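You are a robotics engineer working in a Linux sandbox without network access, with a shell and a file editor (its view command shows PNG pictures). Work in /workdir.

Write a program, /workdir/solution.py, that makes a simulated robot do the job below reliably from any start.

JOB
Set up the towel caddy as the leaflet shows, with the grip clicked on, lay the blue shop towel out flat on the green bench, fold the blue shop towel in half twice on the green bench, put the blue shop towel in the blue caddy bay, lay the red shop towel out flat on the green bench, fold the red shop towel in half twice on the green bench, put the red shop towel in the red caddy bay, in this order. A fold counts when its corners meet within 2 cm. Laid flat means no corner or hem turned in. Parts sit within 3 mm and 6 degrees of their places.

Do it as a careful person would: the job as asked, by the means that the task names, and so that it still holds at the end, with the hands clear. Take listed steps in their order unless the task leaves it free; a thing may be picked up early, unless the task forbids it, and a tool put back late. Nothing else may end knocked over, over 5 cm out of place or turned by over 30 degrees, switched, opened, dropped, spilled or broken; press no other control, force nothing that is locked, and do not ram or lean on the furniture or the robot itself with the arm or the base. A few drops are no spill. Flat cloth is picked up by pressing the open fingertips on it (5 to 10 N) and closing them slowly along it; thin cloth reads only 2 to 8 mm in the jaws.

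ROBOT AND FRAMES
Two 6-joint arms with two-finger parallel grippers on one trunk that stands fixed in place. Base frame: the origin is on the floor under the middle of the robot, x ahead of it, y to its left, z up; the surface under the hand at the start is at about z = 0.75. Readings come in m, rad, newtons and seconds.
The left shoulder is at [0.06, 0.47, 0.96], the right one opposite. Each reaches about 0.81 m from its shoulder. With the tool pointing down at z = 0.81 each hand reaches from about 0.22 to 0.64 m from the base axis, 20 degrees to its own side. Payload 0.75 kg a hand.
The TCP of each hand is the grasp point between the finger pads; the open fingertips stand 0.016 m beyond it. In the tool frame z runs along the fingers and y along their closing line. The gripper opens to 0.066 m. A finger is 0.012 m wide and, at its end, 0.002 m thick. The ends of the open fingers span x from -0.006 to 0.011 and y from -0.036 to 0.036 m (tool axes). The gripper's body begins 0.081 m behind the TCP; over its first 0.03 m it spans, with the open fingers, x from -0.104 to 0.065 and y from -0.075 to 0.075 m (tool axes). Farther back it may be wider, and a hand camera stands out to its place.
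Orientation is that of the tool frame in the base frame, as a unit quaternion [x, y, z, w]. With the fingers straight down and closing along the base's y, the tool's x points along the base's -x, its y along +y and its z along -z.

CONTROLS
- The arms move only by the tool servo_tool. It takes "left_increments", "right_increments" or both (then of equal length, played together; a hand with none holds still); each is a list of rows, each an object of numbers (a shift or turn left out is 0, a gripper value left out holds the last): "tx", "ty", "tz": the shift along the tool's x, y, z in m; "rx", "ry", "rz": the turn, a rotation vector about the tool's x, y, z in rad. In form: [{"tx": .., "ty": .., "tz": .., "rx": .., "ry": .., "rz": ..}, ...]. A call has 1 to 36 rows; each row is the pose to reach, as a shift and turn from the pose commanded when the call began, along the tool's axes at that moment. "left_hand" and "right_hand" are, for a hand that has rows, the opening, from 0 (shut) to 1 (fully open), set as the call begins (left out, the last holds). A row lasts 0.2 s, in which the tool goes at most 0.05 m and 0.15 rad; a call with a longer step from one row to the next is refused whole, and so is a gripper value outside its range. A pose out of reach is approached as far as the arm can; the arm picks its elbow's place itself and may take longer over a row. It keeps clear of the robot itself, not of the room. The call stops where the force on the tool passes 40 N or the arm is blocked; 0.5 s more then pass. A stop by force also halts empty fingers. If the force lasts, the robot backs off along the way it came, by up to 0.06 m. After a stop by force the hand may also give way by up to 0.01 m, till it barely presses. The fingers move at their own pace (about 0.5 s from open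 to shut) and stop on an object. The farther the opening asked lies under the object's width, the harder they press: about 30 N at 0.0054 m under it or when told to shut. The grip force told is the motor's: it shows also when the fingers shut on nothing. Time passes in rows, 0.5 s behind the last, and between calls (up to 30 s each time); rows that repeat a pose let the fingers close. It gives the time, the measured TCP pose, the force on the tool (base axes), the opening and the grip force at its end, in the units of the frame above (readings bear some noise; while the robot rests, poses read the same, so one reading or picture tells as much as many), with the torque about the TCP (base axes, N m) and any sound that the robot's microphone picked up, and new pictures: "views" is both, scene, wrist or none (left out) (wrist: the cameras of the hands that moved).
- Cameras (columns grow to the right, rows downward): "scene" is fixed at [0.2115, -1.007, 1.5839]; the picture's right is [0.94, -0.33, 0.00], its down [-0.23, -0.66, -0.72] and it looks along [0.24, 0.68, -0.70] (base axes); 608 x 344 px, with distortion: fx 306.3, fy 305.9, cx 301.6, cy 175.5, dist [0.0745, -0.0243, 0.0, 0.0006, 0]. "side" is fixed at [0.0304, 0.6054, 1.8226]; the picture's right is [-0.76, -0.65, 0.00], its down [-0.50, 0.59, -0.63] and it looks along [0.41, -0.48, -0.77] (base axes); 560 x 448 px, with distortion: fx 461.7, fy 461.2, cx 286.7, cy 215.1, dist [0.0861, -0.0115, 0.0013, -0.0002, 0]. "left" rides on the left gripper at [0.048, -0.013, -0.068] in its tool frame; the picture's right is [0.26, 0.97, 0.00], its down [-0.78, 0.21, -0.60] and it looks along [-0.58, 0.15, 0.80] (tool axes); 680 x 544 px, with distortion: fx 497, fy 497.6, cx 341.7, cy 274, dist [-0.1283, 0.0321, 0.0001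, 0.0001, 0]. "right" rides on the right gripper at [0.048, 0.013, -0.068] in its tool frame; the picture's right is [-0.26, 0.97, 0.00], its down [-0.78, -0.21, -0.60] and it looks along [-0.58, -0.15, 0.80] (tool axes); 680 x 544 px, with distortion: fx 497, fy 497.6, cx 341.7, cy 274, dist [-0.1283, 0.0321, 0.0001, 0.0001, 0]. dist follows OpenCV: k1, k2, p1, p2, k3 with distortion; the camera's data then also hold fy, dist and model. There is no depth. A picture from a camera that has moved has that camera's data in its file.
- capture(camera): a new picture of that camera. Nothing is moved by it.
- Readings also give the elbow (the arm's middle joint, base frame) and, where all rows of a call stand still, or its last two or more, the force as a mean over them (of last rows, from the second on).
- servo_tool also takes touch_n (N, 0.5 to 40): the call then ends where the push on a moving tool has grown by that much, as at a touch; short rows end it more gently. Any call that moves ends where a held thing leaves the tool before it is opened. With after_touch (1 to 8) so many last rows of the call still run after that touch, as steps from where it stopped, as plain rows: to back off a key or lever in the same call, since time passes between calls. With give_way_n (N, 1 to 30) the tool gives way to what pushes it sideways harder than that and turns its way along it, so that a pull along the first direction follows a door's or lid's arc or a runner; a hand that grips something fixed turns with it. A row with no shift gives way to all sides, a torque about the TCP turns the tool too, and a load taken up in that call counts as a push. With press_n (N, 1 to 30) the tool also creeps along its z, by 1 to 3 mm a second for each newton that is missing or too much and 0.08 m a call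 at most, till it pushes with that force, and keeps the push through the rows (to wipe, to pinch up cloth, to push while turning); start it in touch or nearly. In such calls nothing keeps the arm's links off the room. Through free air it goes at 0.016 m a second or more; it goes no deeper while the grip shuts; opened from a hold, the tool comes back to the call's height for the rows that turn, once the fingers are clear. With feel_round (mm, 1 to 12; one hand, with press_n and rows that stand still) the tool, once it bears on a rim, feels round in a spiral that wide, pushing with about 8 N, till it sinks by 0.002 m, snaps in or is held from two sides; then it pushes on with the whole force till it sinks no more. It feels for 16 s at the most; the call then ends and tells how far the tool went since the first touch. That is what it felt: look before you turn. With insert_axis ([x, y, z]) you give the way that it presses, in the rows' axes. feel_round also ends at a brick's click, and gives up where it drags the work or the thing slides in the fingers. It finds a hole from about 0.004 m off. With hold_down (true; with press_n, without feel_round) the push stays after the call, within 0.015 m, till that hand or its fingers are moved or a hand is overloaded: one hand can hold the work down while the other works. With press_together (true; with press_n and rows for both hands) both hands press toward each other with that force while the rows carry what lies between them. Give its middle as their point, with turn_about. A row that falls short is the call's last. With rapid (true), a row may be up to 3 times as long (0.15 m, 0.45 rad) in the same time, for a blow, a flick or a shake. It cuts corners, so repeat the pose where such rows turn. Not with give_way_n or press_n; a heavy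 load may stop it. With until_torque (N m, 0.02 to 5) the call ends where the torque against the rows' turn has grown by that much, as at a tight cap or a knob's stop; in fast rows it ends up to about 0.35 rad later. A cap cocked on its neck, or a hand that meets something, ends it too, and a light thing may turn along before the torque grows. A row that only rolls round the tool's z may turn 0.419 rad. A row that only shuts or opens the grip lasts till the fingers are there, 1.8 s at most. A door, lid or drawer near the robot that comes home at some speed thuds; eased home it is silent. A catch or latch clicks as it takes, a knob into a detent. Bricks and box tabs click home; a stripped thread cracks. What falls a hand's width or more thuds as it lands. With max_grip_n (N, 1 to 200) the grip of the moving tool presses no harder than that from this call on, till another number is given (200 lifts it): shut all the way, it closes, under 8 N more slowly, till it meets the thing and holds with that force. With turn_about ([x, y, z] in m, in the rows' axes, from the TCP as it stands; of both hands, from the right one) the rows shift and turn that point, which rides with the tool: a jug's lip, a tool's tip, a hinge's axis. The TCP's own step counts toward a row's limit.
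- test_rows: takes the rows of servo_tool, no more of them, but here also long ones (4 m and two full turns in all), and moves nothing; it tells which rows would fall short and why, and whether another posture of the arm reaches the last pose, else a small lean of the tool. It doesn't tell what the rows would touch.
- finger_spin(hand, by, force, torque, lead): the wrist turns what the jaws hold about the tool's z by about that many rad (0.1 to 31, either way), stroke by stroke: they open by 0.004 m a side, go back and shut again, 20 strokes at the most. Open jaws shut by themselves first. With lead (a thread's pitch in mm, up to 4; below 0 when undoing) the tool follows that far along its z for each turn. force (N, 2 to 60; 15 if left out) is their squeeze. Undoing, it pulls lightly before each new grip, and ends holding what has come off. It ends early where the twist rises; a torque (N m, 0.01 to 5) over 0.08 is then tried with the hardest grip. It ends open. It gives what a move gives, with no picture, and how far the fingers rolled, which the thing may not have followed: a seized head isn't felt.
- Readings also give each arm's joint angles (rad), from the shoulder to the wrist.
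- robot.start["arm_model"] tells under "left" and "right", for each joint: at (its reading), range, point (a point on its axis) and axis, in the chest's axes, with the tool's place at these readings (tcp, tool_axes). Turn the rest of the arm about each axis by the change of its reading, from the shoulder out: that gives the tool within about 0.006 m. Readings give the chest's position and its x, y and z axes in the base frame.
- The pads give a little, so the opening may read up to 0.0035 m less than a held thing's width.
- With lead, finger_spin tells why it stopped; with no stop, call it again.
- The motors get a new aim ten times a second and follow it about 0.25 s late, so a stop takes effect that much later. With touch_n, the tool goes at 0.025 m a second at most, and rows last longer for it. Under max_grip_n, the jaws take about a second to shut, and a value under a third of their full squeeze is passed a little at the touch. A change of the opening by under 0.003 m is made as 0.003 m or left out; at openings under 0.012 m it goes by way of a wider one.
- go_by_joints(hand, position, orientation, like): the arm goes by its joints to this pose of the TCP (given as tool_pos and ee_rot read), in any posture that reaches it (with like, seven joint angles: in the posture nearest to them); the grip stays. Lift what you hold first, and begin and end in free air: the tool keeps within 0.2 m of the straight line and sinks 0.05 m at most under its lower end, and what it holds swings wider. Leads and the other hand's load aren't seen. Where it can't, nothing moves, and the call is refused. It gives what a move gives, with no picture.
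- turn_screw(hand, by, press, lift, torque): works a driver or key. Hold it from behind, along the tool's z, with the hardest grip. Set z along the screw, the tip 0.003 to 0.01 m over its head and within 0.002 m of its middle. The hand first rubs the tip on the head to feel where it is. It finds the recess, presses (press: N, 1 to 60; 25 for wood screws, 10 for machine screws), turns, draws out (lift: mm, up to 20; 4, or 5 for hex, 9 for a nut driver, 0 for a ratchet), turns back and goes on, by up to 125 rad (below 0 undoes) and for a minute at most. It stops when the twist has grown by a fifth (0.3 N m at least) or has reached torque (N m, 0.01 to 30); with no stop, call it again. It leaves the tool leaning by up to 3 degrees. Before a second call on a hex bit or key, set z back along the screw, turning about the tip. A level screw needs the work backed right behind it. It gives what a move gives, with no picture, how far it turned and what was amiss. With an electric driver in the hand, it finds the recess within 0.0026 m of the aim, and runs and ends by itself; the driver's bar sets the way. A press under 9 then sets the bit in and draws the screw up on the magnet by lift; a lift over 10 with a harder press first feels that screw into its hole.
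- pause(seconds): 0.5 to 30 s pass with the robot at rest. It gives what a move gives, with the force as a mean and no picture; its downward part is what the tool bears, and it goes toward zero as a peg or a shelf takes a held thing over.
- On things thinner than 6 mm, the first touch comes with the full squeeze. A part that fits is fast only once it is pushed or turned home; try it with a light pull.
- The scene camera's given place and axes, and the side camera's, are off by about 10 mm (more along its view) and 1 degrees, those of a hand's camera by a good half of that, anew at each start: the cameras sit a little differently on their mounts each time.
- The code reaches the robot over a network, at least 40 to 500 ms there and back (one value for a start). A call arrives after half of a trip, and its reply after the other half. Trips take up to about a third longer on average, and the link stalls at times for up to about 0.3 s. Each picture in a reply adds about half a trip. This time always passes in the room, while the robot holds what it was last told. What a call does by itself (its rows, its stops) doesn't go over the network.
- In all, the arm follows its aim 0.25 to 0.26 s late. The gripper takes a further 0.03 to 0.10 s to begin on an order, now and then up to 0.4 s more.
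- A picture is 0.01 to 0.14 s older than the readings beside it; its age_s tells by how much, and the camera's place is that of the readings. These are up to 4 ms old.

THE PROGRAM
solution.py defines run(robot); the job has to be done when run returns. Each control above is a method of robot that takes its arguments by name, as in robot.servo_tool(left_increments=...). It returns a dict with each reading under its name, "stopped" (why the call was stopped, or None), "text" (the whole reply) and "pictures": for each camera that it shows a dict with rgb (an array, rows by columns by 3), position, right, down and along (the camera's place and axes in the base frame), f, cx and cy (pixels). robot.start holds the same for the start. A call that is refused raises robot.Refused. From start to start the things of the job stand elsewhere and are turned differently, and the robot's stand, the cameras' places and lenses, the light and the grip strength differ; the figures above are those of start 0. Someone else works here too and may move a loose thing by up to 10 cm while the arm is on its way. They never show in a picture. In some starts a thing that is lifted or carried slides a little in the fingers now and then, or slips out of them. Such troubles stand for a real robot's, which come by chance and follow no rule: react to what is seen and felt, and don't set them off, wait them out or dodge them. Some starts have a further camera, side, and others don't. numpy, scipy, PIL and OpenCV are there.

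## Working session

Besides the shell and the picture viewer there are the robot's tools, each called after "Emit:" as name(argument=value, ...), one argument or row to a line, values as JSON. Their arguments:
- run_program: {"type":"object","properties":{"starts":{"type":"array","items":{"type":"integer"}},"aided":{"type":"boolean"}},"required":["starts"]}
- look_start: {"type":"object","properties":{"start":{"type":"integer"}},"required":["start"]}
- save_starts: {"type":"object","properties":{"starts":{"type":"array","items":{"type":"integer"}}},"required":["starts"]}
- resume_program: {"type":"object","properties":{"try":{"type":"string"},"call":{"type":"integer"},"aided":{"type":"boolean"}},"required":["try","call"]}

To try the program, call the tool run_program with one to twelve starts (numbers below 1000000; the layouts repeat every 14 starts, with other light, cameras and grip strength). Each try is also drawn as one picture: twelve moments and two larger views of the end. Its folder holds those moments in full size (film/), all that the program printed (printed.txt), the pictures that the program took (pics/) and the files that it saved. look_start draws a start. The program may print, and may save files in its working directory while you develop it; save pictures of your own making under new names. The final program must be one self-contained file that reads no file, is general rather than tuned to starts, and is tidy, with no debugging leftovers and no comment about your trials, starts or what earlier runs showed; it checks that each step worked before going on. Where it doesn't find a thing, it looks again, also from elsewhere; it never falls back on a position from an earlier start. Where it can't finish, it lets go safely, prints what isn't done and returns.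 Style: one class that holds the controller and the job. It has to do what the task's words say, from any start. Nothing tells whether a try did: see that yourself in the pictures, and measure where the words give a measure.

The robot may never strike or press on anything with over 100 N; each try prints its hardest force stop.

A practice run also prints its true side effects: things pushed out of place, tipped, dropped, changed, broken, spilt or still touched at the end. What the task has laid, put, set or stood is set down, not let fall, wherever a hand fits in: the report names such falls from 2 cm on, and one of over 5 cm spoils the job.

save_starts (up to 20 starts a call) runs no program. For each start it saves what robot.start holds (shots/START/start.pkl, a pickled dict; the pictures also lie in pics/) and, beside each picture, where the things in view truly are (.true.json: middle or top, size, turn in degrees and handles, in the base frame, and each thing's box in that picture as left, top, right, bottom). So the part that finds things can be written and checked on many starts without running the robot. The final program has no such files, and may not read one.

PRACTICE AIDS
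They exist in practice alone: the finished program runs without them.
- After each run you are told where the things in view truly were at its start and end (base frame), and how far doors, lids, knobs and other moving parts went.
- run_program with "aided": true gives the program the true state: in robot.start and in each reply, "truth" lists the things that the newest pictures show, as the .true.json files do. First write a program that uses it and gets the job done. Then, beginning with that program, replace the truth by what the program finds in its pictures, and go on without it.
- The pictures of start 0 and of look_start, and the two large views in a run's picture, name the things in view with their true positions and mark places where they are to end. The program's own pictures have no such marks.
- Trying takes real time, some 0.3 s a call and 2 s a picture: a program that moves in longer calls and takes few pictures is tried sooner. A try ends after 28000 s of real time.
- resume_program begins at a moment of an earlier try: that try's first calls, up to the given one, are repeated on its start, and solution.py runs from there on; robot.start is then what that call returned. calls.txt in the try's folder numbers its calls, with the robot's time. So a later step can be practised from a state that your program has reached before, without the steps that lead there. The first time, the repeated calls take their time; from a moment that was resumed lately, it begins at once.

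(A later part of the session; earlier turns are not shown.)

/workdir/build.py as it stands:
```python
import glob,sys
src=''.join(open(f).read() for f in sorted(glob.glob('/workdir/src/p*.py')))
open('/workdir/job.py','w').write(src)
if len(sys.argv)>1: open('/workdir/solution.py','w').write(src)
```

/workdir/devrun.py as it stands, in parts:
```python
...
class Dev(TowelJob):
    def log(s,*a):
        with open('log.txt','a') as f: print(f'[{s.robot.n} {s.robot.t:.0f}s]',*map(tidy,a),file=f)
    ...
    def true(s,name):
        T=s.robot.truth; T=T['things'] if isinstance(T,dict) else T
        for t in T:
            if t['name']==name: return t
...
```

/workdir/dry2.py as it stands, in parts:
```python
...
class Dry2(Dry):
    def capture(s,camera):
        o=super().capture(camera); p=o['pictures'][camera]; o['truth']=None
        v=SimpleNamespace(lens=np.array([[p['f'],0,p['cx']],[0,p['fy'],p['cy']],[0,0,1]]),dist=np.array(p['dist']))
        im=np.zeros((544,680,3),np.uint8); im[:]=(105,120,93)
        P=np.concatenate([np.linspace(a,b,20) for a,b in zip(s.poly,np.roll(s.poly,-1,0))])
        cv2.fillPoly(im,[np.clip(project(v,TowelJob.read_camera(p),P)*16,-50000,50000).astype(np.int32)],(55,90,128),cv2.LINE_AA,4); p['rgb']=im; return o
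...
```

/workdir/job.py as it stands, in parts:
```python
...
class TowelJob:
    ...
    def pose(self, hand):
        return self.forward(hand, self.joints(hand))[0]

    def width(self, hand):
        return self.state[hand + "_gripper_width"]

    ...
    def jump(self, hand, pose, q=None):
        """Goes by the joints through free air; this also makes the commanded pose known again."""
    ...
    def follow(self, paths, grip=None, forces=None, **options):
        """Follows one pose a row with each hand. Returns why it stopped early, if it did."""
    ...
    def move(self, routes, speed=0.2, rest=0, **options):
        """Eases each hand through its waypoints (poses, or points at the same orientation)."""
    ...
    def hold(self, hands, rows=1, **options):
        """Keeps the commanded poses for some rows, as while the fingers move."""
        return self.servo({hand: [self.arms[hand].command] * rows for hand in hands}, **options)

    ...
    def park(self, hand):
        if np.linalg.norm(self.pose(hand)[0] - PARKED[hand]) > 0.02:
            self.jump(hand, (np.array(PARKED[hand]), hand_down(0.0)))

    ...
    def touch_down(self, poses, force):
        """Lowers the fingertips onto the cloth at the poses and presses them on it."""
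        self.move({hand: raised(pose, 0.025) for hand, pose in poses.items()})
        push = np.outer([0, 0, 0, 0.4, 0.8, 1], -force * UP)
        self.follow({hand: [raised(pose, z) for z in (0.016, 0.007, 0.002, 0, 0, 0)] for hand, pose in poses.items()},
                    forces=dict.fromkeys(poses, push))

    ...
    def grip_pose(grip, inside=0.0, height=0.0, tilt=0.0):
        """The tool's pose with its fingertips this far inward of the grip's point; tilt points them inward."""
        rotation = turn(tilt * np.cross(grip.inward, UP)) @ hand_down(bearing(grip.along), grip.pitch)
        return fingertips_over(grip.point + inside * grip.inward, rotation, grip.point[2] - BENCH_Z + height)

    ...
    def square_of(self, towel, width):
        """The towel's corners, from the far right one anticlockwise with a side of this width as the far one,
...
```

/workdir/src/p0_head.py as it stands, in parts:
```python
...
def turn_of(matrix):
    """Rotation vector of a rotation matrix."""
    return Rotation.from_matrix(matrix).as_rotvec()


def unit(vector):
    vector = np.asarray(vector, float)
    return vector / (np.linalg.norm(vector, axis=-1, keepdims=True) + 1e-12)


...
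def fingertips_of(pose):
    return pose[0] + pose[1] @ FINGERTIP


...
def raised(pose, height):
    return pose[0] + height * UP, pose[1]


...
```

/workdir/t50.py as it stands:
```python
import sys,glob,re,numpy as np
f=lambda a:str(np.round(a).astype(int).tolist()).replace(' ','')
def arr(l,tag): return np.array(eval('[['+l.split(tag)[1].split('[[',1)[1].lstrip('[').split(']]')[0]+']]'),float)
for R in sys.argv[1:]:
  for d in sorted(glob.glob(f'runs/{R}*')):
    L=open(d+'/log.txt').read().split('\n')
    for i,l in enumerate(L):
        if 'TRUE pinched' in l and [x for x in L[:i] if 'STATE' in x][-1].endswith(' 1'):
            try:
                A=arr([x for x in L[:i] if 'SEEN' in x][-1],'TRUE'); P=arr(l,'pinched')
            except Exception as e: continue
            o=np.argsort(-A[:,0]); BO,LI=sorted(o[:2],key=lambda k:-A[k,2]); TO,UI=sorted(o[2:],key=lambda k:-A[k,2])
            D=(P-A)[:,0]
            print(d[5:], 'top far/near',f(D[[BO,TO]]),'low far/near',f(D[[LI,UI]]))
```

```bash
cd /workdir && python3 t50.py 072 074 | head -70; python3 an9.py 072 | cut -c1-220
```

```text
072_start162 top far/near [-11,37] low far/near [-7,32]
072_start163 top far/near [-25,32] low far/near [-21,30]
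072_start163 top far/near [-28,32] low far/near [-27,31]
072_start164 top far/near [-24,32] low far/near [-18,33]
072_start164 top far/near [-25,43] low far/near [-24,33]
072_start165 top far/near [-30,28] low far/near [-25,27]
072_start166 top far/near [-28,30] low far/near [-26,30]
072_start167 top far/near [-27,33] low far/near [-26,32]
072_start167 top far/near [-11,14] low far/near [-11,10]
072_start168 top far/near [-28,31] low far/near [-27,32]
072_start168 top far/near [-12,29] low far/near [-7,28]
072_start169 top far/near [-25,31] low far/near [-26,31]
072_start170 top far/near [-25,33] low far/near [-25,34]
072_start170 top far/near [-27,32] low far/near [-28,30]
072_start171 top far/near [-9,36] low far/near [-8,29]
072_start171 top far/near [-28,33] low far/near [-28,32]
072_start172 top far/near [-7,21] low far/near [-4,14]
074_start173 top far/near [-31,30] low far/near [-31,31]
074_start173 top far/near [-23,22] low far/near [-20,20]
074_start174 top far/near [-20,25] low far/near [-20,25]
074_start175 top far/near [-22,31] low far/near [-21,32]
074_start175 top far/near [-19,22] low far/near [-15,21]
074_start176 top far/near [-18,33] low far/near [-17,30]
074_start176 top far/near [-19,32] low far/near [-18,29]
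074_start176 top far/near [-16,47] low far/near [-32,44]
074_start177 top far/near [-20,40] low far/near [-17,42]
074_start177 top far/near [-23,25] low far/near [-16,20]
074_start178 top far/near [-18,27] low far/near [-16,26]
074_start178 top far/near [-19,34] low far/near [-19,31]
074_start179 top far/near [-18,29] low far/near [-16,27]
074_start180 top far/near [-31,26] low far/near [-26,25]
074_start180 top far/near [-22,29] low far/near [-19,26]
074_start181 top far/near [-18,45] low far/near [-15,31]
074_start182 top far/near [-13,29] low far/near [-12,22]
074_start182 top far/near [-18,25] low far/near [-13,23]
074_start183 top far/near [-16,27] low far/near [-12,26]
074_start183 top far/near [-19,27] low far/near [-19,26]
074_start184 top far/near [-19,29] low far/near [-17,28]
074_start184 top far/near [-19,41] low far/near [-14,32]
161   ! [134 228s] ASSEMBLY FAILED the red clip does not go into its place
161   ! [329 535s] TOWEL FAILED blue the blue towel is not folded and stowed
161 bluepinFalse,nip15,stow0 st N001
162   ! [392 695s] TOWEL FAILED blue the blue towel is not folded and stowed
162 bluepinTrue,nip10,stow1 st N0011 f1 5 9 plumb [11,1,15,34] F2 [2,19,-7][-48,-37,10]z[7,1,10,11] =60
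163 bluepinFalse,nip15,stow1 st N001122 f1 11 4 plumb [34,21,31,31] F2 [14,10,9][-9,2,-2]z[1,1,1,4] =17 BAY [-7,-10,-16][4,12,10]z[7,10,8,10] =19
163 redpinTrue,nip10,stow0 st N001122 f1 5 7 plumb [32,30,29,33] F2 [2,3,2][-3,-5,-4]z[1,2,3,14] =14 BAY [-2,-3,-9][0,-5,1]z[7,9,11,22] =18
164 bluepinTrue,nip10,stow0 st N001122 f1 4 6 plumb [28,14,28,33] F2 [16,3,3][-9,7,7]z[2,3,2,11] =22 BAY [2,-9,-19][-6,6,11]z[11,12,12,19] =28
164 redpinFalse,nip15,stow0 st NNN001122 f1 14 2 plumb [31,29,31,50] F2 [9,14,6][11,15,23]z[2,3,7,1] =24 BAY [3,3,-11][13,18,35]z[9,13,17,7] =37
165   ! [714 1028s] TOWEL FAILED red the red towel is not folded and stowed
165 bluepinFalse,nip15,stow0 st NN001122 f1 3 3 plumb [33,31,28,29] F2 [12,11,19][-2,-6,-9]z[2,2,4,6] =21 BAY [-3,0,6][2,-8,-12]z[10,11,11,13] =17
165 redpinTrue,nip10,stow1 st N0011
166   ! [611 1100s] TOWEL FAILED red the red towel is not folded and stowed
166 bluepinTrue,nip10,stow1 st N001122 f1 7 6 plumb [29,25,27,30] F2 [5,7,6][0,-2,-1]z[1,2,3,10] =11 BAY [-4,-2,-1][4,2,1]z[7,7,8,16] =10
166 redpinFalse,nip15,stow1 st NNNNN
167 bluepinFalse,nip15,stow1 st N001122 f1 4 7 plumb [28,26,26,31] F2 [5,8,8][-1,-4,-5]z[1,2,3,11] =14 BAY [-4,0,-1][5,0,0]z[8,9,10,17] =10
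167 redpinTrue,nip10,stow0 st N001122 f1 9 10 plumb [61,50,46,61] F2 [11,19,11][-3,-6,-3]z[4,1,1,15] =20 BAY [2,2,-14][0,0,2]z[8,9,11,24] =22
168 bluepinTrue,nip10,stow0 st N001122 f1 8 9 plumb [31,29,30,37] F2 [4,10,4][1,-7,-4]z[4,6,4,13] =12 BAY [-14,-11,-36][3,-4,5]z[11,12,12,22] =38
168 redpinFalse,nip15,stow0 st N001122 f1 12 9 plumb [19,1,26,36] F2 [19,-7,-11][-15,-10,-6]z[4,1,6,17] =35 BAY [10,-28,-32][0,1,0]z[7,7,9,21] =44
169   ! [385 664s] TOWEL FAILED blue the blue towel is not folded and stowed
169 bluepinFalse,nip15,stow0 st N0011 f1 5 6 plumb [33,37,29,42] F2 [2,19,13][2,-22,-16]z[4,6,1,12] =30
170 bluepinTrue,nip10,stow1 st N001122 f1 9 4 plumb [32,27,29,31] F2 [5,6,3][0,-2,-8]z[1,2,4,6] =10 BAY [-1,0,-10][4,2,0]z[7,9,10,12] =11
170 redpinFalse,nip15,stow1 st N001122 f1 5 8 plumb [37,29,29,34] F2 [12,13,13][-4,-8,-8]z[1,1,2,12] =19 BAY [-11,-9,-23][3,-3,6]z[9,9,9,21] =27
171   ! [169 324s] ASSEMBLY FAILED the divider is not in its place
171 bluepinFalse,nip15,stow1 st N001122 f1 4 2 plumb [15,11,11,26] F2 [7,8,-7][-2,-16,-3]z[2,4,4,6] =20 BAY [-5,-18,-33][0,-3,-5]z[27,34,31,46] =38
171 redpinTrue,nip10,stow0 st N001122 f1 20 11 plumb [34,28,26,35] F2 [18,23,15][13,6,10]z[1,2,2,20] =26 BAY [9,9,-1][-6,-8,-20]z[17,32,32,51] =39
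172   ! [463 680s] TOWEL FAILED blue the blue towel is not folded and stowed
172 bluepinTrue,nip10,stow0 st N0011 f1 6 7 plumb [38,1,1,42] F2 [74,60,15][-97,-69,-7]z[9,1,1,8] =122
```

```bash
cd /workdir && cat > t50.py <<'E'
import sys,glob,re,numpy as np
f=lambda a:str(np.round(a).astype(int).tolist()).replace(' ','')
def arr(l,tag): return np.array(eval('[['+l.split(tag)[1].split('[[',1)[1].lstrip('[').split(']]')[0]+']]'),float)
for R in sys.argv[1:]:
  for d in sorted(glob.glob(f'runs/{R}*')):
    L=open(d+'/log.txt').read().split('\n')
    for i,l in enumerate(L):
        if 'TRUE pinched' in l and [x for x in L[:i] if 'STATE' in x][-1].endswith(' 1'):
            try:
                A=arr([x for x in L[:i] if 'SEEN' in x][-1],'TRUE'); P=arr(l,'pinched')
            except Exception as e: continue
            o=np.argsort(-A[:,0]); BO,LI=sorted(o[:2],key=lambda k:-A[k,2]); TO,UI=sorted(o[2:],key=lambda k:-A[k,2])
            D=(P-A)[:,0]
            p=[x for x in L[:i] if '] pinched' in x][-1].split('pinched')[1]
            print(d[5:], 'top',f(D[[BO,TO]]),'low',f(D[[LI,UI]]),p.replace(' ',''))
E
python3 t50.py 072 074 | head -70
```

```text
072_start162 top [-11,37] low [-7,32] [[[2.1,0.999,2.1],0.0037,0.4],[[2.5,2.6,3.9],0.0096,0.65]]
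072_start163 top [-25,32] low [-21,30] [[[0.897,-0.772,0.201],0.0048,0.55],[[2.9,1.0,2.2],0.004,0.55]]
072_start163 top [-28,32] low [-27,31] [[[1.2,-0.46,0.201],0.0035,0.45],[[1.8,2.4,2.5],0.0048,0.6]]
072_start164 top [-24,32] low [-18,33] [[[2.4,-1.1,0.132],0.0035,0.55],[[3.5,0.555,2.4],0.0038,0.55]]
072_start164 top [-25,43] low [-24,33] [[[0.807,-1.2,-0.201],0.0038,0.55],[[4.5,-0.293,2.2],0.0062,0.55]]
072_start165 top [-30,28] low [-25,27] [[[2.6,0.57,0.965],0.0034,0.55],[[2.0,1.2,3.1],0.0039,0.55]]
072_start166 top [-28,30] low [-26,30] [[[2.2,-0.755,1.8],0.0063,0.55],[[1.9,2.5,3.2],0.0046,0.55]]
072_start167 top [-27,33] low [-26,32] [[[-0.165,0.637,0.294],0.0032,0.4],[[2.1,1.5,3.1],0.0082,0.65]]
072_start167 top [-11,14] low [-11,10] [[[3.7,0.485,0.212],0.0034,0.5],[[2.7,2.5,8.7],0.0024,0.55]]
072_start168 top [-28,31] low [-27,32] [[[2.3,-0.991,0.671],0.0039,0.55],[[2.1,2.5,2.5],0.0045,0.55]]
072_start168 top [-12,29] low [-7,28] [[[2.1,0.464,0.591],0.0066,0.5],[[1.9,2.1,2.2],0.0099,0.55]]
072_start169 top [-25,31] low [-26,31] [[[1.8,1.2,1.7],0.0082,0.4],[[2.3,2.4,2.0],0.0046,0.65]]
072_start170 top [-25,33] low [-25,34] [[[0.699,-1.7,0.994],0.0041,0.55],[[4.2,1.3,2.5],0.0058,0.55]]
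072_start170 top [-27,32] low [-28,30] [[[0.939,1.9,0.998],0.0032,0.4],[[1.9,2.0,2.7],0.0038,0.65]]
072_start171 top [-9,36] low [-8,29] [[[1.7,-0.698,1.2],0.0081,0.55],[[4.6,1.0,3.0],0.0096,0.55]]
072_start171 top [-28,33] low [-28,32] [[[1.2,-2.4,0.797],0.0034,0.55],[[2.2,3.0,3.1],0.0081,0.55]]
072_start172 top [-7,21] low [-4,14] [[[1.9,-2.4,0.258],0.0039,0.55],[[6.6,4.5,10.8],0.0013,0.55]]
074_start173 top [-31,30] low [-31,31] [[[-1.8,2.2,-1.4],0.004,0.4],[[4.9,0.439,3.3],0.0043,0.65]]
074_start173 top [-23,22] low [-20,20] [[[3.9,0.198,-1.1],0.0036,0.5],[[1.8,2.1,3.0],0.0101,0.55]]
074_start174 top [-20,25] low [-20,25] [[[3.2,-0.276,1.5],0.0034,0.55],[[2.8,2.2,3.2],0.0099,0.55]]
074_start175 top [-22,31] low [-21,32] [[[2.9,-0.428,1.3],0.0089,0.55],[[1.0,2.0,2.1],0.0092,0.55]]
074_start175 top [-19,22] low [-15,21] [[[3.0,-0.748,1.2],0.0089,0.5],[[1.2,2.0,1.9],0.0096,0.55]]
074_start176 top [-18,33] low [-17,30] [[[2.7,-0.0805,0.492],0.003,0.55],[[3.5,1.5,3.0],0.0092,0.55]]
074_start176 top [-19,32] low [-18,29] [[[0.434,-1.6,0.709],0.0075,0.5],[[1.9,2.4,3.0],0.0097,0.55]]
074_start176 top [-16,47] low [-32,44] [[[2.2,-0.164,0.499],0.0085,0.55],[[3.9,1.8,3.2],0.004,0.6]]
074_start177 top [-20,40] low [-17,42] [[[1.3,-3.5,3.5],0.003,0.5],[[0.967,3.5,3.9],0.0041,0.55]]
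074_start177 top [-23,25] low [-16,20] [[[2.4,-3.8,3.7],0.0033,0.55],[[1.2,3.4,3.9],0.0104,0.55]]
074_start178 top [-18,27] low [-16,26] [[[0.251,-0.995,0.205],0.0085,0.55],[[1.6,3.6,3.0],0.0088,0.55]]
074_start178 top [-19,34] low [-19,31] [[[-0.308,-1.9,0.326],0.0037,0.5],[[2.3,2.2,3.3],0.0071,0.55]]
074_start179 top [-18,29] low [-16,27] [[[2.8,1.7,1.6],0.0034,0.4],[[2.2,0.848,2.3],0.0087,0.7]]
074_start180 top [-31,26] low [-26,25] [[[2.1,-1.1,1.5],0.0061,0.55],[[3.3,1.4,3.3],0.007,0.55]]
074_start180 top [-22,29] low [-19,26] [[[2.6,-1.2,1.5],0.004,0.55],[[2.8,2.5,2.8],0.0086,0.55]]
074_start181 top [-18,45] low [-15,31] [[[3.1,0.874,-0.33],0.0082,0.5],[[1.1,2.1,2.4],0.0037,0.55]]
074_start182 top [-13,29] low [-12,22] [[[2.3,-1.6,0.704],0.0033,0.55],[[4.6,1.4,3.2],0.0092,0.55]]
074_start182 top [-18,25] low [-13,23] [[[1.4,-1.5,0.739],0.0085,0.5],[[1.3,2.6,2.9],0.0096,0.55]]
074_start183 top [-16,27] low [-12,26] [[[1.9,-2.3,2.1],0.0029,0.55],[[-0.159,3.4,1.7],0.0035,0.55]]
074_start183 top [-19,27] low [-19,26] [[[3.5,0.176,2.0],0.0077,0.55],[[0.754,2.4,1.8],0.0042,0.55]]
074_start184 top [-19,29] low [-17,28] [[[3.0,-0.173,0.675],0.0041,0.55],[[2.8,1.9,3.9],0.0088,0.55]]
074_start184 top [-19,41] low [-14,32] [[[1.4,-1.7,0.852],0.0034,0.55],[[1.4,2.7,4.1],0.0041,0.55]]
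```

```bash
cd /workdir
cat > exp11.py <<'E'
from exp6 import *
REC=[dict(n='L0'),dict(n='Lp',d=.03),dict(n='Lm',d=-.03),dict(n='fast11',sq=200,inset=.011),dict(n='fast',sq=200),dict(n='steep',F=4,sq=200,pitch=.72,inset=.014)]
class Done(Exception): pass
class Exp11(Dev):
    def truth(s,tag): pass
    def corners(s):
        s.robot.capture(camera='side' if s.has_side else 'scene'); return np.array(s.true(s.colour+' shop towel')['own_corners'])
    def level(s,g,h='right',F=10):
        T=[-.05,-.025,0,.025,.05,.025,0,-.025,-.05]; out=[]
        s.move({h:raised(s.grip_pose(g,tilt=T[0]),.04)},grip={h:1.0})
        s.touch_down({h:s.grip_pose(g,tilt=T[0])},F)
        axis=np.cross(g.inward,UP); R0=s.grip_pose(g)[1]
        for k,t in enumerate(T):
            s.follow({h:[s.grip_pose(g,tilt=t)]*2},forces={h:-F*UP})
            p=s.pose(h); out.append((t,turn_of(p[1]@R0.T)@axis,fingertips_of(p)[2]-fingertips_of(s.grip_pose(g))[2],np.array(s.state[h+'_torque'])@axis,s.state[h+'_contact_force'][2]))
        o=np.array(out); c=np.arange(-.05,.05,.001)
        e=[np.std(o[:,2]-.033*np.hypot(o[:,1]-t,.008)) for t in c]; t0=c[np.argmin(e)]
        s.log('LEVEL',round(t0*1000),'rms',round(min(e)*1000,2),'t',(o[:,1]*1000).round().astype(int),'z',(o[:,2]*1e4).round().astype(int),'tq',(o[:,3]*100).round().astype(int),'F',o[:,4].round().astype(int))
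        s.move({h:raised(s.grip_pose(g,tilt=t0),.02)},.1)
        return t0
    def trial(s,node,n,F=8,d=0.0,sq=30,pitch=.55,inset=.020,w=.038):
        A=s.corners(); o=np.argsort(-A[:,0]); far,near=at(A[o[:2]].mean(0),0),at(A[o[2:]].mean(0),0); ahead=unit(far-near); left=np.cross(UP,ahead)
        p=far-(10-node)*SIDE/20*ahead if node>0 else near+(10+node)*SIDE/20*ahead
        g=SimpleNamespace(point=p+inset*left,along=left,inward=ahead,pitch=pitch)
        s.park('left'); s.jump('right',raised(s.grip_pose(g),.06))
        t0=s.level(g); P=s.grip_pose(g,tilt=t0+d)
        s.move({'right':raised(P,.03)},grip={'right':w/JAW},max_grip_n=sq)
        s.touch_down({'right':P},F); f=s.state['right_contact_force']; a=gap(P,s.pose('right'))
        st=s.hold(['right'],2,grip={'right':.019/JAW},max_grip_n=sq); b=gap(P,s.pose('right'))
        B=s.corners(); far=o[:2][np.argsort(A[o[:2],2])]; near=o[2:][np.argsort(A[o[2:],2])]
        s.log('TRIAL',n,node,'t0',round(t0*1000),'Fz',f[2],'gap',(a[[0,2,3,4]]*1000).round().astype(int),(b[[0,2,3,4]]*1000).round().astype(int),'w',s.width('right'),st,'draw',((B-A)[far]@ahead*1000).round().astype(int),((B-A)[near]@ahead*1000).round().astype(int))
        im=s.robot.capture(camera='right')['pictures']['right']['rgb']; cv2.imwrite(f'w_blue_{n}_r.png',np.ascontiguousarray(im[::-1,::-1,::-1]))
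        s.follow({'right':[P]*2},forces={'right':-6*UP},grip={'right':(w+.003)/JAW},max_grip_n=30)
        s.move({'right':raised(P,.06)},.15)
    def fold(s,towel,folds):
        if folds==1 and abs(s.square_of(towel,SIDE/2)[1])<.3:
            for k,node in enumerate((0,3,-3,6,-6,8)):
                try: s.trial(node,**REC[(k+K)%6])
                except (JobError,s.robot.Refused) as e: s.log('TROUBLE',node,e)
            raise Done
        return super().fold(towel,folds)
E
cat runs/076_start197/solution.py 2>/dev/null; cat solution.py; cat full.py | head -40
```

```text
import sys; sys.path.insert(0,'/workdir')
from exp10 import *
@guarded
def run(robot):
    try: one(robot,'blue',cls=Exp10)
    except Done: pass
import sys; sys.path.insert(0,'/workdir')
from exp10 import *
@guarded
def run(robot):
    try: one(robot,'blue',cls=Exp10)
    except Done: pass
from devrun import *
K=int(os.getcwd().split('start')[-1]) if 'start' in os.getcwd() else 0
def full(robot,assemble=True,colours=('blue','red'),cls=Dev):
    s=cls(Counting(robot)); s.has_side='side' in robot.start['pictures']; s.robot.truth=robot.start.get('truth')
    s.log('TUNE',vars(TUNE)); s.calibrate(); s.save('cal')
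    if assemble:
        try: s.set_up_caddy()
        except JobError as e: s.log('ASSEMBLY FAILED',e)
    for c in colours:
        try: s.put_away(c); s.log('DONE',c)
        except JobError as e:
            s.log('TOWEL FAILED',c,e)
            for h in HANDS: s.park(h)
            if c=='blue': break
    for h in HANDS: s.park(h)
```

```bash
cd /workdir && sed -i 's/exp10/exp11/; s/Exp10/Exp11/' solution.py && python3 build.py && python3 -c "import solution"
```

```text
(no output)
```

Emit:
run_program(
  starts=[209,210,211,212,213,214,215,216,217,218,219,220],
  aided=true,
)

```text
start 209: the program ran to its end; ended at 587 s after 363 calls; force stops 0; side effects: none; picture: runs/077_start209/film.png
truly, at the start (base frame, m): towel caddy middle [0.405, -0.379, 0.772], turned -97.0 degrees; caddy divider middle [0.594, -0.402, 0.792], turned -97.0 degrees; blue name clip middle [0.268, -0.363, 0.776], turned -97.0 degrees; red name clip middle [0.364, -0.374, 0.776], turned -97.0 degrees; divider grip middle [0.455, -0.385, 0.769], turned -97.0 degrees; blue shop towel middle [0.296, 0.231, 0.768], its own corners [[0.32, 0.31, 0.751], [0.263, 0.245, 0.751], [0.245, 0.111, 0.751], [0.38, 0.222, 0.751]], 24% lying open; green bench top [0.52, -0.05, 0.75], turned -90.0 degrees; blue caddy bay top [0.306, -0.367, 0.756], turned -97.0 degrees; red shop towel middle [0.499, 0.257, 0.767], its own corners [[0.396, 0.221, 0.752], [0.456, 0.223, 0.751], [0.594, 0.3, 0.751], [0.478, 0.359, 0.751]], 28% lying open; red caddy bay top [0.499, -0.391, 0.756], turned -97.0 degrees; towel caddy leaflet middle [0.746, -0.374, 0.883], turned -91.0 degrees; mug middle [0.39, -0.77, 0.972], turned -120.0 degrees
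truly, at the end (base frame, m): towel caddy middle [0.405, -0.379, 0.772], turned -97.0 degrees; caddy divider middle [0.594, -0.402, 0.792], turned -97.0 degrees; blue name clip middle [0.268, -0.363, 0.776], turned -97.0 degrees; red name clip middle [0.364, -0.374, 0.776], turned -97.0 degrees; divider grip middle [0.455, -0.385, 0.769], turned -97.0 degrees; blue shop towel middle [0.413, -0.025, 0.752], its own corners [[0.551, -0.076, 0.751], [0.288, -0.106, 0.751], [0.288, -0.106, 0.756], [0.551, -0.074, 0.754]], 50% lying open; green bench top [0.52, -0.05, 0.75], turned -90.0 degrees; blue caddy bay top [0.306, -0.367, 0.756], turned -97.0 degrees; red shop towel middle [0.499, 0.257, 0.767], its own corners [[0.396, 0.221, 0.752], [0.456, 0.223, 0.751], [0.594, 0.3, 0.751], [0.478, 0.359, 0.751]], 28% lying open; red caddy bay top [0.499, -0.391, 0.756], turned -97.0 degrees; towel caddy leaflet middle [0.746, -0.374, 0.883], turned -91.0 degrees

start 210: the program ran to its end; ended at 476 s after 365 calls; force stops 0; side effects: none; picture: runs/077_start210/film.png
truly, at the start (base frame, m): towel caddy middle [0.417, -0.388, 0.772], turned -86.0 degrees; caddy divider middle [0.607, -0.374, 0.792], turned -86.0 degrees; blue name clip middle [0.28, -0.398, 0.776], turned -86.0 degrees; red name clip middle [0.375, -0.391, 0.776], turned -86.0 degrees; divider grip middle [0.467, -0.384, 0.769], turned -86.0 degrees; blue shop towel middle [0.297, 0.231, 0.768], its own corners [[0.32, 0.31, 0.751], [0.263, 0.245, 0.751], [0.245, 0.111, 0.751], [0.38, 0.222, 0.751]], 24% lying open; blue caddy bay top [0.318, -0.395, 0.756], turned -86.0 degrees; red shop towel middle [0.499, 0.257, 0.767], its own corners [[0.396, 0.22, 0.752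], [0.456, 0.223, 0.751], [0.594, 0.3, 0.751], [0.478, 0.359, 0.751]], 28% lying open; red caddy bay top [0.511, -0.381, 0.756], turned -86.0 degrees
truly, at the end (base frame, m): towel caddy middle [0.417, -0.388, 0.772], turned -86.0 degrees; caddy divider middle [0.607, -0.374, 0.792], turned -86.0 degrees; blue name clip middle [0.28, -0.398, 0.776], turned -86.0 degrees; red name clip middle [0.375, -0.391, 0.776], turned -86.0 degrees; divider grip middle [0.467, -0.384, 0.769], turned -86.0 degrees; blue shop towel middle [0.406, -0.033, 0.752], its own corners [[0.542, -0.091, 0.751], [0.279, -0.111, 0.751], [0.28, -0.111, 0.756], [0.542, -0.088, 0.754]], 50% lying open; green bench top [0.52, -0.05, 0.75], turned -90.0 degrees; blue caddy bay top [0.318, -0.395, 0.756], turned -86.0 degrees; red shop towel middle [0.499, 0.257, 0.767], its own corners [[0.396, 0.22, 0.752], [0.456, 0.223, 0.751], [0.594, 0.3, 0.751], [0.478, 0.359, 0.751]], 28% lying open; red caddy bay top [0.511, -0.381, 0.756], turned -86.0 degrees; towel caddy leaflet middle [0.759, -0.38, 0.883], turned -90.0 degrees

start 211: the program ran to its end; ended at 624 s after 368 calls; force stops 1, the hardest at 40 N; side effects: none; picture: runs/077_start211/film.png
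truly, at the start (base frame, m): towel caddy middle [0.417, -0.382, 0.772], turned -82.0 degrees; caddy divider middle [0.605, -0.355, 0.792], turned -82.0 degrees; blue name clip middle [0.28, -0.401, 0.776], turned -82.0 degrees; red name clip middle [0.375, -0.388, 0.776], turned -82.0 degrees; divider grip middle [0.466, -0.375, 0.769], turned -82.0 degrees; blue shop towel middle [0.297, 0.231, 0.768], its own corners [[0.32, 0.31, 0.751], [0.263, 0.245, 0.751], [0.245, 0.111, 0.751], [0.38, 0.222, 0.751]], 24% lying open; green bench top [0.52, -0.05, 0.75], turned -90.0 degrees; blue caddy bay top [0.318, -0.396, 0.756], turned -82.0 degrees; red shop towel middle [0.499, 0.257, 0.767], its own corners [[0.396, 0.22, 0.752], [0.456, 0.223, 0.751], [0.594, 0.3, 0.751], [0.478, 0.359, 0.751]], 28% lying open; red caddy bay top [0.51, -0.369, 0.756], turned -82.0 degrees
truly, at the end (base frame, m): towel caddy middle [0.417, -0.382, 0.772], turned -82.0 degrees; caddy divider middle [0.605, -0.355, 0.792], turned -82.0 degrees; blue name clip middle [0.28, -0.401, 0.776], turned -82.0 degrees; red name clip middle [0.375, -0.388, 0.776], turned -82.0 degrees; divider grip middle [0.466, -0.375, 0.769], turned -82.0 degrees; blue shop towel middle [0.41, -0.017, 0.753], its own corners [[0.546, -0.071, 0.751], [0.284, -0.094, 0.751], [0.286, -0.096, 0.756], [0.545, -0.072, 0.752]], 50% lying open; green bench top [0.52, -0.05, 0.75], turned -90.0 degrees; blue caddy bay top [0.318, -0.396, 0.756], turned -82.0 degrees; red shop towel middle [0.499, 0.257, 0.767], its own corners [[0.396, 0.22, 0.752], [0.456, 0.223, 0.751], [0.594, 0.3, 0.751], [0.478, 0.359, 0.751]], 28% lying open; red caddy bay top [0.51, -0.369, 0.756], turned -82.0 degrees; towel caddy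 leaflet middle [0.759, -0.38, 0.883], turned -90.0 degrees

start 212: the program ran to its end; ended at 669 s after 365 calls; force stops 0; side effects: none; picture: runs/077_start212/film.png
truly, at the start (base frame, m): towel caddy middle [0.427, -0.388, 0.772], turned -96.0 degrees; caddy divider middle [0.616, -0.407, 0.792], turned -96.0 degrees; blue name clip middle [0.29, -0.374, 0.776], turned -96.0 degrees; red name clip middle [0.385, -0.383, 0.776], turned -96.0 degrees; divider grip middle [0.477, -0.393, 0.769], turned -96.0 degrees; blue shop towel middle [0.296, 0.231, 0.768], its own corners [[0.32, 0.31, 0.751], [0.263, 0.245, 0.751], [0.245, 0.111, 0.751], [0.38, 0.222, 0.751]], 24% lying open; green bench top [0.52, -0.05, 0.75], turned -90.0 degrees; blue caddy bay top [0.328, -0.377, 0.756], turned -96.0 degrees; red shop towel middle [0.499, 0.257, 0.767], its own corners [[0.396, 0.221, 0.752], [0.456, 0.223, 0.751], [0.594, 0.3, 0.751], [0.478, 0.359, 0.751]], 28% lying open; red caddy bay top [0.521, -0.398, 0.756], turned -96.0 degrees; towel caddy leaflet middle [0.759, -0.38, 0.883], turned -90.0 degrees; mug middle [0.39, -0.77, 0.972], turned -120.0 degrees
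truly, at the end (base frame, m): towel caddy middle [0.427, -0.388, 0.772], turned -96.0 degrees; caddy divider middle [0.616, -0.407, 0.792], turned -96.0 degrees; blue name clip middle [0.29, -0.374, 0.776], turned -96.0 degrees; red name clip middle [0.385, -0.383, 0.776], turned -96.0 degrees; divider grip middle [0.477, -0.393, 0.769], turned -96.0 degrees; blue shop towel middle [0.417, -0.028, 0.752], its own corners [[0.554, -0.081, 0.751], [0.292, -0.109, 0.751], [0.293, -0.109, 0.753], [0.554, -0.079, 0.754]], 50% lying open; green bench top [0.52, -0.05, 0.75], turned -90.0 degrees; blue caddy bay top [0.328, -0.377, 0.756], turned -96.0 degrees; red shop towel middle [0.499, 0.257, 0.767], its own corners [[0.396, 0.221, 0.752], [0.456, 0.223, 0.751], [0.594, 0.3, 0.751], [0.478, 0.359, 0.751]], 28% lying open; red caddy bay top [0.521, -0.398, 0.756], turned -96.0 degrees; towel caddy leaflet middle [0.759, -0.38, 0.883], turned -90.0 degrees

start 213: the program ran to its end; ended at 475 s after 363 calls; force stops 0; side effects: none; picture: runs/077_start213/film.png
truly, at the start (base frame, m): towel caddy middle [0.408, -0.375, 0.772], turned -91.0 degrees; caddy divider middle [0.598, -0.376, 0.792], turned -91.0 degrees; blue name clip middle [0.27, -0.373, 0.776], turned -91.0 degrees; red name clip middle [0.366, -0.374, 0.776], turned -91.0 degrees; divider grip middle [0.458, -0.375, 0.769], turned -91.0 degrees; blue shop towel middle [0.297, 0.231, 0.768], its own corners [[0.32, 0.31, 0.751], [0.263, 0.245, 0.751], [0.245, 0.111, 0.751], [0.38, 0.222, 0.751]], 24% lying open; green bench top [0.52, -0.05, 0.75], turned -90.0 degrees; blue caddy bay top [0.308, -0.374, 0.756], turned -91.0 degrees; red shop towel middle [0.499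, 0.257, 0.767], its own corners [[0.396, 0.22, 0.752], [0.456, 0.223, 0.751], [0.594, 0.3, 0.751], [0.478, 0.359, 0.751]], 28% lying open; red caddy bay top [0.502, -0.376, 0.756], turned -91.0 degrees; towel caddy leaflet middle [0.735, -0.35, 0.883], turned -91.0 degrees
truly, at the end (base frame, m): towel caddy middle [0.408, -0.375, 0.772], turned -91.0 degrees; caddy divider middle [0.598, -0.376, 0.792], turned -91.0 degrees; blue name clip middle [0.27, -0.373, 0.776], turned -91.0 degrees; red name clip middle [0.366, -0.374, 0.776], turned -91.0 degrees; divider grip middle [0.458, -0.375, 0.769], turned -91.0 degrees; blue shop towel middle [0.403, -0.033, 0.752], its own corners [[0.547, -0.082, 0.751], [0.28, -0.115, 0.751], [0.276, -0.114, 0.752], [0.544, -0.082, 0.753]], 51% lying open; green bench top [0.52, -0.05, 0.75], turned -90.0 degrees; blue caddy bay top [0.308, -0.374, 0.756], turned -91.0 degrees; red shop towel middle [0.499, 0.257, 0.767], its own corners [[0.396, 0.22, 0.752], [0.456, 0.223, 0.751], [0.594, 0.3, 0.751], [0.478, 0.359, 0.751]], 28% lying open; red caddy bay top [0.502, -0.376, 0.756], turned -91.0 degrees; towel caddy leaflet middle [0.735, -0.35, 0.883], turned -91.0 degrees

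start 214: the program ran to its end; ended at 562 s after 364 calls; force stops 0; side effects: none; picture: runs/077_start214/film.png
truly, at the start (base frame, m): towel caddy middle [0.429, -0.403, 0.772], turned -94.0 degrees; caddy divider middle [0.618, -0.418, 0.792], turned -94.0 degrees; blue name clip middle [0.291, -0.393, 0.776], turned -94.0 degrees; red name clip middle [0.387, -0.4, 0.776], turned -94.0 degrees; divider grip middle [0.479, -0.407, 0.769], turned -94.0 degrees; blue shop towel middle [0.297, 0.231, 0.768], its own corners [[0.32, 0.31, 0.751], [0.263, 0.245, 0.751], [0.245, 0.111, 0.751], [0.38, 0.222, 0.751]], 24% lying open; green bench top [0.52, -0.05, 0.75], turned -90.0 degrees; blue caddy bay top [0.329, -0.396, 0.756], turned -94.0 degrees; red shop towel middle [0.499, 0.257, 0.767], its own corners [[0.396, 0.22, 0.752], [0.456, 0.223, 0.751], [0.594, 0.3, 0.751], [0.478, 0.359, 0.751]], 28% lying open; red caddy bay top [0.522, -0.411, 0.756], turned -94.0 degrees
truly, at the end (base frame, m): towel caddy middle [0.429, -0.403, 0.772], turned -94.0 degrees; caddy divider middle [0.618, -0.418, 0.792], turned -94.0 degrees; blue name clip middle [0.291, -0.393, 0.776], turned -94.0 degrees; red name clip middle [0.387, -0.4, 0.776], turned -94.0 degrees; divider grip middle [0.479, -0.407, 0.769], turned -94.0 degrees; blue shop towel middle [0.409, -0.021, 0.752], its own corners [[0.549, -0.079, 0.751], [0.281, -0.095, 0.751], [0.276, -0.093, 0.757], [0.543, -0.082, 0.753]], 51% lying open; green bench top [0.52, -0.05, 0.75], turned -90.0 degrees; blue caddy bay top [0.329, -0.396, 0.756], turned -94.0 degrees; red shop towel middle [0.499, 0.257, 0.767], its own corners [[0.396, 0.22, 0.752], [0.456, 0.223, 0.751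], [0.594, 0.3, 0.751], [0.478, 0.359, 0.751]], 28% lying open; red caddy bay top [0.522, -0.411, 0.756], turned -94.0 degrees; towel caddy leaflet middle [0.759, -0.38, 0.883], turned -90.0 degrees

start 215: the program ran to its end; ended at 480 s after 362 calls; force stops 0; side effects: none; picture: runs/077_start215/film.png
truly, at the start (base frame, m): towel caddy middle [0.402, -0.376, 0.772], turned -94.0 degrees; caddy divider middle [0.591, -0.388, 0.792], turned -94.0 degrees; blue name clip middle [0.264, -0.368, 0.776], turned -94.0 degrees; red name clip middle [0.36, -0.374, 0.776], turned -94.0 degrees; divider grip middle [0.452, -0.38, 0.769], turned -94.0 degrees; blue shop towel middle [0.297, 0.231, 0.768], its own corners [[0.32, 0.31, 0.751], [0.263, 0.245, 0.751], [0.245, 0.111, 0.751], [0.38, 0.222, 0.751]], 24% lying open; green bench top [0.52, -0.05, 0.75], turned -90.0 degrees; blue caddy bay top [0.302, -0.37, 0.756], turned -94.0 degrees; red shop towel middle [0.499, 0.257, 0.767], its own corners [[0.396, 0.22, 0.752], [0.456, 0.223, 0.751], [0.594, 0.3, 0.751], [0.478, 0.359, 0.751]], 28% lying open; red caddy bay top [0.495, -0.382, 0.756], turned -94.0 degrees
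truly, at the end (base frame, m): towel caddy middle [0.402, -0.376, 0.772], turned -94.0 degrees; caddy divider middle [0.591, -0.388, 0.792], turned -94.0 degrees; blue name clip middle [0.264, -0.368, 0.776], turned -94.0 degrees; red name clip middle [0.36, -0.374, 0.776], turned -94.0 degrees; divider grip middle [0.452, -0.38, 0.769], turned -94.0 degrees; blue shop towel middle [0.409, -0.034, 0.752], its own corners [[0.546, -0.091, 0.753], [0.281, -0.106, 0.751], [0.282, -0.11, 0.755], [0.545, -0.09, 0.758]], 50% lying open; green bench top [0.52, -0.05, 0.75], turned -90.0 degrees; blue caddy bay top [0.302, -0.37, 0.756], turned -94.0 degrees; red shop towel middle [0.499, 0.257, 0.767], its own corners [[0.396, 0.22, 0.752], [0.456, 0.223, 0.751], [0.594, 0.3, 0.751], [0.478, 0.359, 0.751]], 28% lying open; red caddy bay top [0.495, -0.382, 0.756], turned -94.0 degrees; towel caddy leaflet middle [0.759, -0.38, 0.883], turned -90.0 degrees

start 216: the program ran to its end; ended at 592 s after 397 calls; force stops 1, the hardest at 40 N; side effects: none; picture: runs/077_start216/film.png
truly, at the start (base frame, m): towel caddy middle [0.406, -0.4, 0.772], turned -89.0 degrees; caddy divider middle [0.596, -0.398, 0.792], turned -89.0 degrees; blue name clip middle [0.268, -0.401, 0.776], turned -89.0 degrees; red name clip middle [0.364, -0.4, 0.776], turned -89.0 degrees; divider grip middle [0.456, -0.399, 0.769], turned -89.0 degrees; blue shop towel middle [0.297, 0.231, 0.768], its own corners [[0.32, 0.31, 0.751], [0.263, 0.245, 0.751], [0.245, 0.111, 0.751], [0.38, 0.222, 0.751]], 24% lying open; green bench top [0.52, -0.05, 0.75], turned -90.0 degrees; blue caddy bay top [0.306, -0.401, 0.756], turned -89.0 degrees; red shop towel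 middle [0.499, 0.257, 0.767], its own corners [[0.396, 0.22, 0.752], [0.456, 0.223, 0.751], [0.594, 0.3, 0.751], [0.478, 0.359, 0.751]], 28% lying open; red caddy bay top [0.5, -0.399, 0.756], turned -89.0 degrees; towel caddy leaflet middle [0.739, -0.416, 0.883], turned -91.0 degrees; mug middle [0.57, -0.75, 0.972], turned -160.0 degrees; mug middle [0.39, -0.77, 0.972], turned -120.0 degrees
truly, at the end (base frame, m): towel caddy middle [0.406, -0.4, 0.772], turned -89.0 degrees; caddy divider middle [0.596, -0.398, 0.792], turned -89.0 degrees; blue name clip middle [0.268, -0.401, 0.776], turned -89.0 degrees; red name clip middle [0.364, -0.4, 0.776], turned -89.0 degrees; divider grip middle [0.456, -0.399, 0.769], turned -89.0 degrees; blue shop towel middle [0.409, -0.027, 0.753], its own corners [[0.546, -0.084, 0.751], [0.285, -0.107, 0.751], [0.283, -0.106, 0.757], [0.544, -0.082, 0.753]], 50% lying open; green bench top [0.52, -0.05, 0.75], turned -90.0 degrees; blue caddy bay top [0.306, -0.401, 0.756], turned -89.0 degrees; red shop towel middle [0.499, 0.257, 0.767], its own corners [[0.396, 0.22, 0.752], [0.456, 0.223, 0.751], [0.594, 0.3, 0.751], [0.478, 0.359, 0.751]], 28% lying open; red caddy bay top [0.5, -0.399, 0.756], turned -89.0 degrees; towel caddy leaflet middle [0.739, -0.416, 0.883], turned -91.0 degrees

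start 217: the program ran to its end; ended at 517 s after 363 calls; force stops 0; side effects: none; picture: runs/077_start217/film.png
truly, at the start (base frame, m): towel caddy middle [0.423, -0.407, 0.772], turned -100.0 degrees; caddy divider middle [0.61, -0.44, 0.792], turned -100.0 degrees; blue name clip middle [0.287, -0.384, 0.776], turned -100.0 degrees; red name clip middle [0.381, -0.4, 0.776], turned -100.0 degrees; divider grip middle [0.472, -0.416, 0.769], turned -100.0 degrees; blue shop towel middle [0.296, 0.231, 0.768], its own corners [[0.32, 0.31, 0.751], [0.263, 0.245, 0.751], [0.245, 0.111, 0.751], [0.38, 0.222, 0.751]], 24% lying open; green bench top [0.52, -0.05, 0.75], turned -90.0 degrees; blue caddy bay top [0.324, -0.391, 0.756], turned -100.0 degrees; red shop towel middle [0.499, 0.257, 0.767], its own corners [[0.396, 0.221, 0.752], [0.456, 0.223, 0.751], [0.594, 0.3, 0.751], [0.478, 0.359, 0.751]], 28% lying open; red caddy bay top [0.515, -0.423, 0.756], turned -100.0 degrees
truly, at the end (base frame, m): towel caddy middle [0.423, -0.407, 0.772], turned -100.0 degrees; caddy divider middle [0.61, -0.44, 0.792], turned -100.0 degrees; blue name clip middle [0.287, -0.384, 0.776], turned -100.0 degrees; red name clip middle [0.381, -0.4, 0.776], turned -100.0 degrees; divider grip middle [0.472, -0.416, 0.769], turned -100.0 degrees; blue shop towel middle [0.41, -0.021, 0.753], its own corners [[0.548, -0.075, 0.751], [0.285, -0.097, 0.751], [0.285, -0.098, 0.758], [0.544, -0.081, 0.751]], 50% lying open; green bench top [0.52, -0.05, 0.75], turned -90.0 degrees; blue caddy bay top [0.324, -0.391, 0.756], turned -100.0 degrees; red shop towel middle [0.499, 0.257, 0.767], its own corners [[0.396, 0.221, 0.752], [0.456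, 0.223, 0.751], [0.594, 0.3, 0.751], [0.478, 0.359, 0.751]], 28% lying open; red caddy bay top [0.515, -0.423, 0.756], turned -100.0 degrees; towel caddy leaflet middle [0.759, -0.38, 0.883], turned -90.0 degrees

start 218: the program ran to its end; ended at 481 s after 362 calls; force stops 0; side effects: none; picture: runs/077_start218/film.png
truly, at the start (base frame, m): towel caddy middle [0.422, -0.39, 0.772], turned -95.0 degrees; caddy divider middle [0.611, -0.407, 0.792], turned -95.0 degrees; blue name clip middle [0.285, -0.377, 0.776], turned -95.0 degrees; red name clip middle [0.38, -0.386, 0.776], turned -95.0 degrees; divider grip middle [0.472, -0.394, 0.769], turned -95.0 degrees; blue shop towel middle [0.296, 0.231, 0.768], its own corners [[0.32, 0.31, 0.751], [0.263, 0.245, 0.751], [0.245, 0.111, 0.751], [0.38, 0.222, 0.751]], 24% lying open; green bench top [0.52, -0.05, 0.75], turned -90.0 degrees; blue caddy bay top [0.323, -0.381, 0.756], turned -95.0 degrees; red shop towel middle [0.499, 0.257, 0.767], its own corners [[0.396, 0.221, 0.752], [0.456, 0.223, 0.751], [0.594, 0.3, 0.751], [0.478, 0.359, 0.751]], 28% lying open; red caddy bay top [0.516, -0.398, 0.756], turned -95.0 degrees
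truly, at the end (base frame, m): towel caddy middle [0.422, -0.39, 0.772], turned -95.0 degrees; caddy divider middle [0.611, -0.407, 0.792], turned -95.0 degrees; blue name clip middle [0.285, -0.377, 0.776], turned -95.0 degrees; red name clip middle [0.38, -0.386, 0.776], turned -95.0 degrees; divider grip middle [0.472, -0.394, 0.769], turned -95.0 degrees; blue shop towel middle [0.423, -0.029, 0.752], its own corners [[0.563, -0.077, 0.751], [0.302, -0.113, 0.751], [0.303, -0.114, 0.759], [0.563, -0.076, 0.753]], 50% lying open; green bench top [0.52, -0.05, 0.75], turned -90.0 degrees; blue caddy bay top [0.323, -0.381, 0.756], turned -95.0 degrees; red shop towel middle [0.499, 0.257, 0.767], its own corners [[0.396, 0.221, 0.752], [0.456, 0.223, 0.751], [0.594, 0.3, 0.751], [0.478, 0.359, 0.751]], 28% lying open; red caddy bay top [0.516, -0.398, 0.756], turned -95.0 degrees; towel caddy leaflet middle [0.759, -0.38, 0.883], turned -90.0 degrees

start 219: the program ran to its end; ended at 543 s after 381 calls; force stops 0; side effects: none; picture: runs/077_start219/film.png
truly, at the start (base frame, m): towel caddy middle [0.417, -0.402, 0.772], turned -100.0 degrees; caddy divider middle [0.604, -0.435, 0.792], turned -100.0 degrees; blue name clip middle [0.281, -0.378, 0.776], turned -100.0 degrees; red name clip middle [0.375, -0.395, 0.776], turned -100.0 degrees; divider grip middle [0.466, -0.411, 0.769], turned -100.0 degrees; blue shop towel middle [0.297, 0.231, 0.768], its own corners [[0.32, 0.31, 0.751], [0.263, 0.245, 0.751], [0.245, 0.111, 0.751], [0.38, 0.222, 0.751]], 24% lying open; green bench top [0.52, -0.05, 0.75], turned -90.0 degrees; blue caddy bay top [0.318, -0.385, 0.756], turned -100.0 degrees; red shop towel middle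 [0.499, 0.257, 0.767], its own corners [[0.396, 0.22, 0.752], [0.456, 0.223, 0.751], [0.594, 0.3, 0.751], [0.478, 0.359, 0.751]], 28% lying open; red caddy bay top [0.509, -0.418, 0.756], turned -100.0 degrees; towel caddy leaflet middle [0.756, -0.386, 0.883], turned -90.0 degrees; mug middle [0.39, -0.77, 0.972], turned -120.0 degrees
truly, at the end (base frame, m): towel caddy middle [0.417, -0.402, 0.772], turned -100.0 degrees; caddy divider middle [0.604, -0.435, 0.792], turned -100.0 degrees; blue name clip middle [0.281, -0.378, 0.776], turned -100.0 degrees; red name clip middle [0.375, -0.395, 0.776], turned -100.0 degrees; divider grip middle [0.466, -0.411, 0.769], turned -100.0 degrees; blue shop towel middle [0.407, -0.024, 0.753], its own corners [[0.545, -0.088, 0.751], [0.273, -0.095, 0.751], [0.276, -0.092, 0.757], [0.544, -0.078, 0.759]], 51% lying open; green bench top [0.52, -0.05, 0.75], turned -90.0 degrees; blue caddy bay top [0.318, -0.385, 0.756], turned -100.0 degrees; red shop towel middle [0.499, 0.257, 0.767], its own corners [[0.396, 0.22, 0.752], [0.456, 0.223, 0.751], [0.594, 0.3, 0.751], [0.478, 0.359, 0.751]], 28% lying open; red caddy bay top [0.509, -0.418, 0.756], turned -100.0 degrees; towel caddy leaflet middle [0.756, -0.386, 0.883], turned -90.0 degrees

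start 220: the program ran to its end; ended at 500 s after 341 calls; force stops 0; side effects: none; picture: runs/077_start220/film.png
truly, at the start (base frame, m): towel caddy middle [0.414, -0.405, 0.772], turned -104.0 degrees; caddy divider middle [0.599, -0.45, 0.792], turned -104.0 degrees; blue name clip middle [0.28, -0.373, 0.776], turned -104.0 degrees; red name clip middle [0.374, -0.396, 0.776], turned -104.0 degrees; divider grip middle [0.463, -0.417, 0.769], turned -104.0 degrees; blue shop towel middle [0.297, 0.231, 0.768], its own corners [[0.32, 0.31, 0.751], [0.263, 0.245, 0.751], [0.245, 0.111, 0.751], [0.38, 0.222, 0.751]], 24% lying open; blue caddy bay top [0.317, -0.382, 0.756], turned -104.0 degrees; red shop towel middle [0.499, 0.257, 0.767], its own corners [[0.396, 0.22, 0.752], [0.456, 0.223, 0.751], [0.594, 0.3, 0.751], [0.478, 0.359, 0.751]], 28% lying open; red caddy bay top [0.506, -0.427, 0.756], turned -104.0 degrees; towel caddy leaflet middle [0.759, -0.38, 0.883], turned -90.0 degrees; mug middle [0.39, -0.77, 0.972], turned -120.0 degrees; mug middle [0.57, -0.75, 0.972], turned -160.0 degrees
truly, at the end (base frame, m): towel caddy middle [0.414, -0.405, 0.772], turned -104.0 degrees; caddy divider middle [0.599, -0.45, 0.792], turned -104.0 degrees; blue name clip middle [0.28, -0.373, 0.776], turned -104.0 degrees; red name clip middle [0.374, -0.396, 0.776], turned -104.0 degrees; divider grip middle [0.463, -0.417, 0.769], turned -104.0 degrees; blue shop towel middle [0.41, -0.025, 0.752], its own corners [[0.545, -0.085, 0.751], [0.281, -0.096, 0.751], [0.281, -0.096, 0.758], [0.544, -0.088, 0.754]], 49% lying open; green bench top [0.52, -0.05, 0.75], turned -90.0 degrees; blue caddy bay top [0.317, -0.382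, 0.756], turned -104.0 degrees; red shop towel middle [0.499, 0.257, 0.767], its own corners [[0.396, 0.22, 0.752], [0.456, 0.223, 0.751], [0.594, 0.3, 0.751], [0.478, 0.359, 0.751]], 28% lying open; red caddy bay top [0.506, -0.427, 0.756], turned -104.0 degrees; towel caddy leaflet middle [0.759, -0.38, 0.883], turned -90.0 degrees
```

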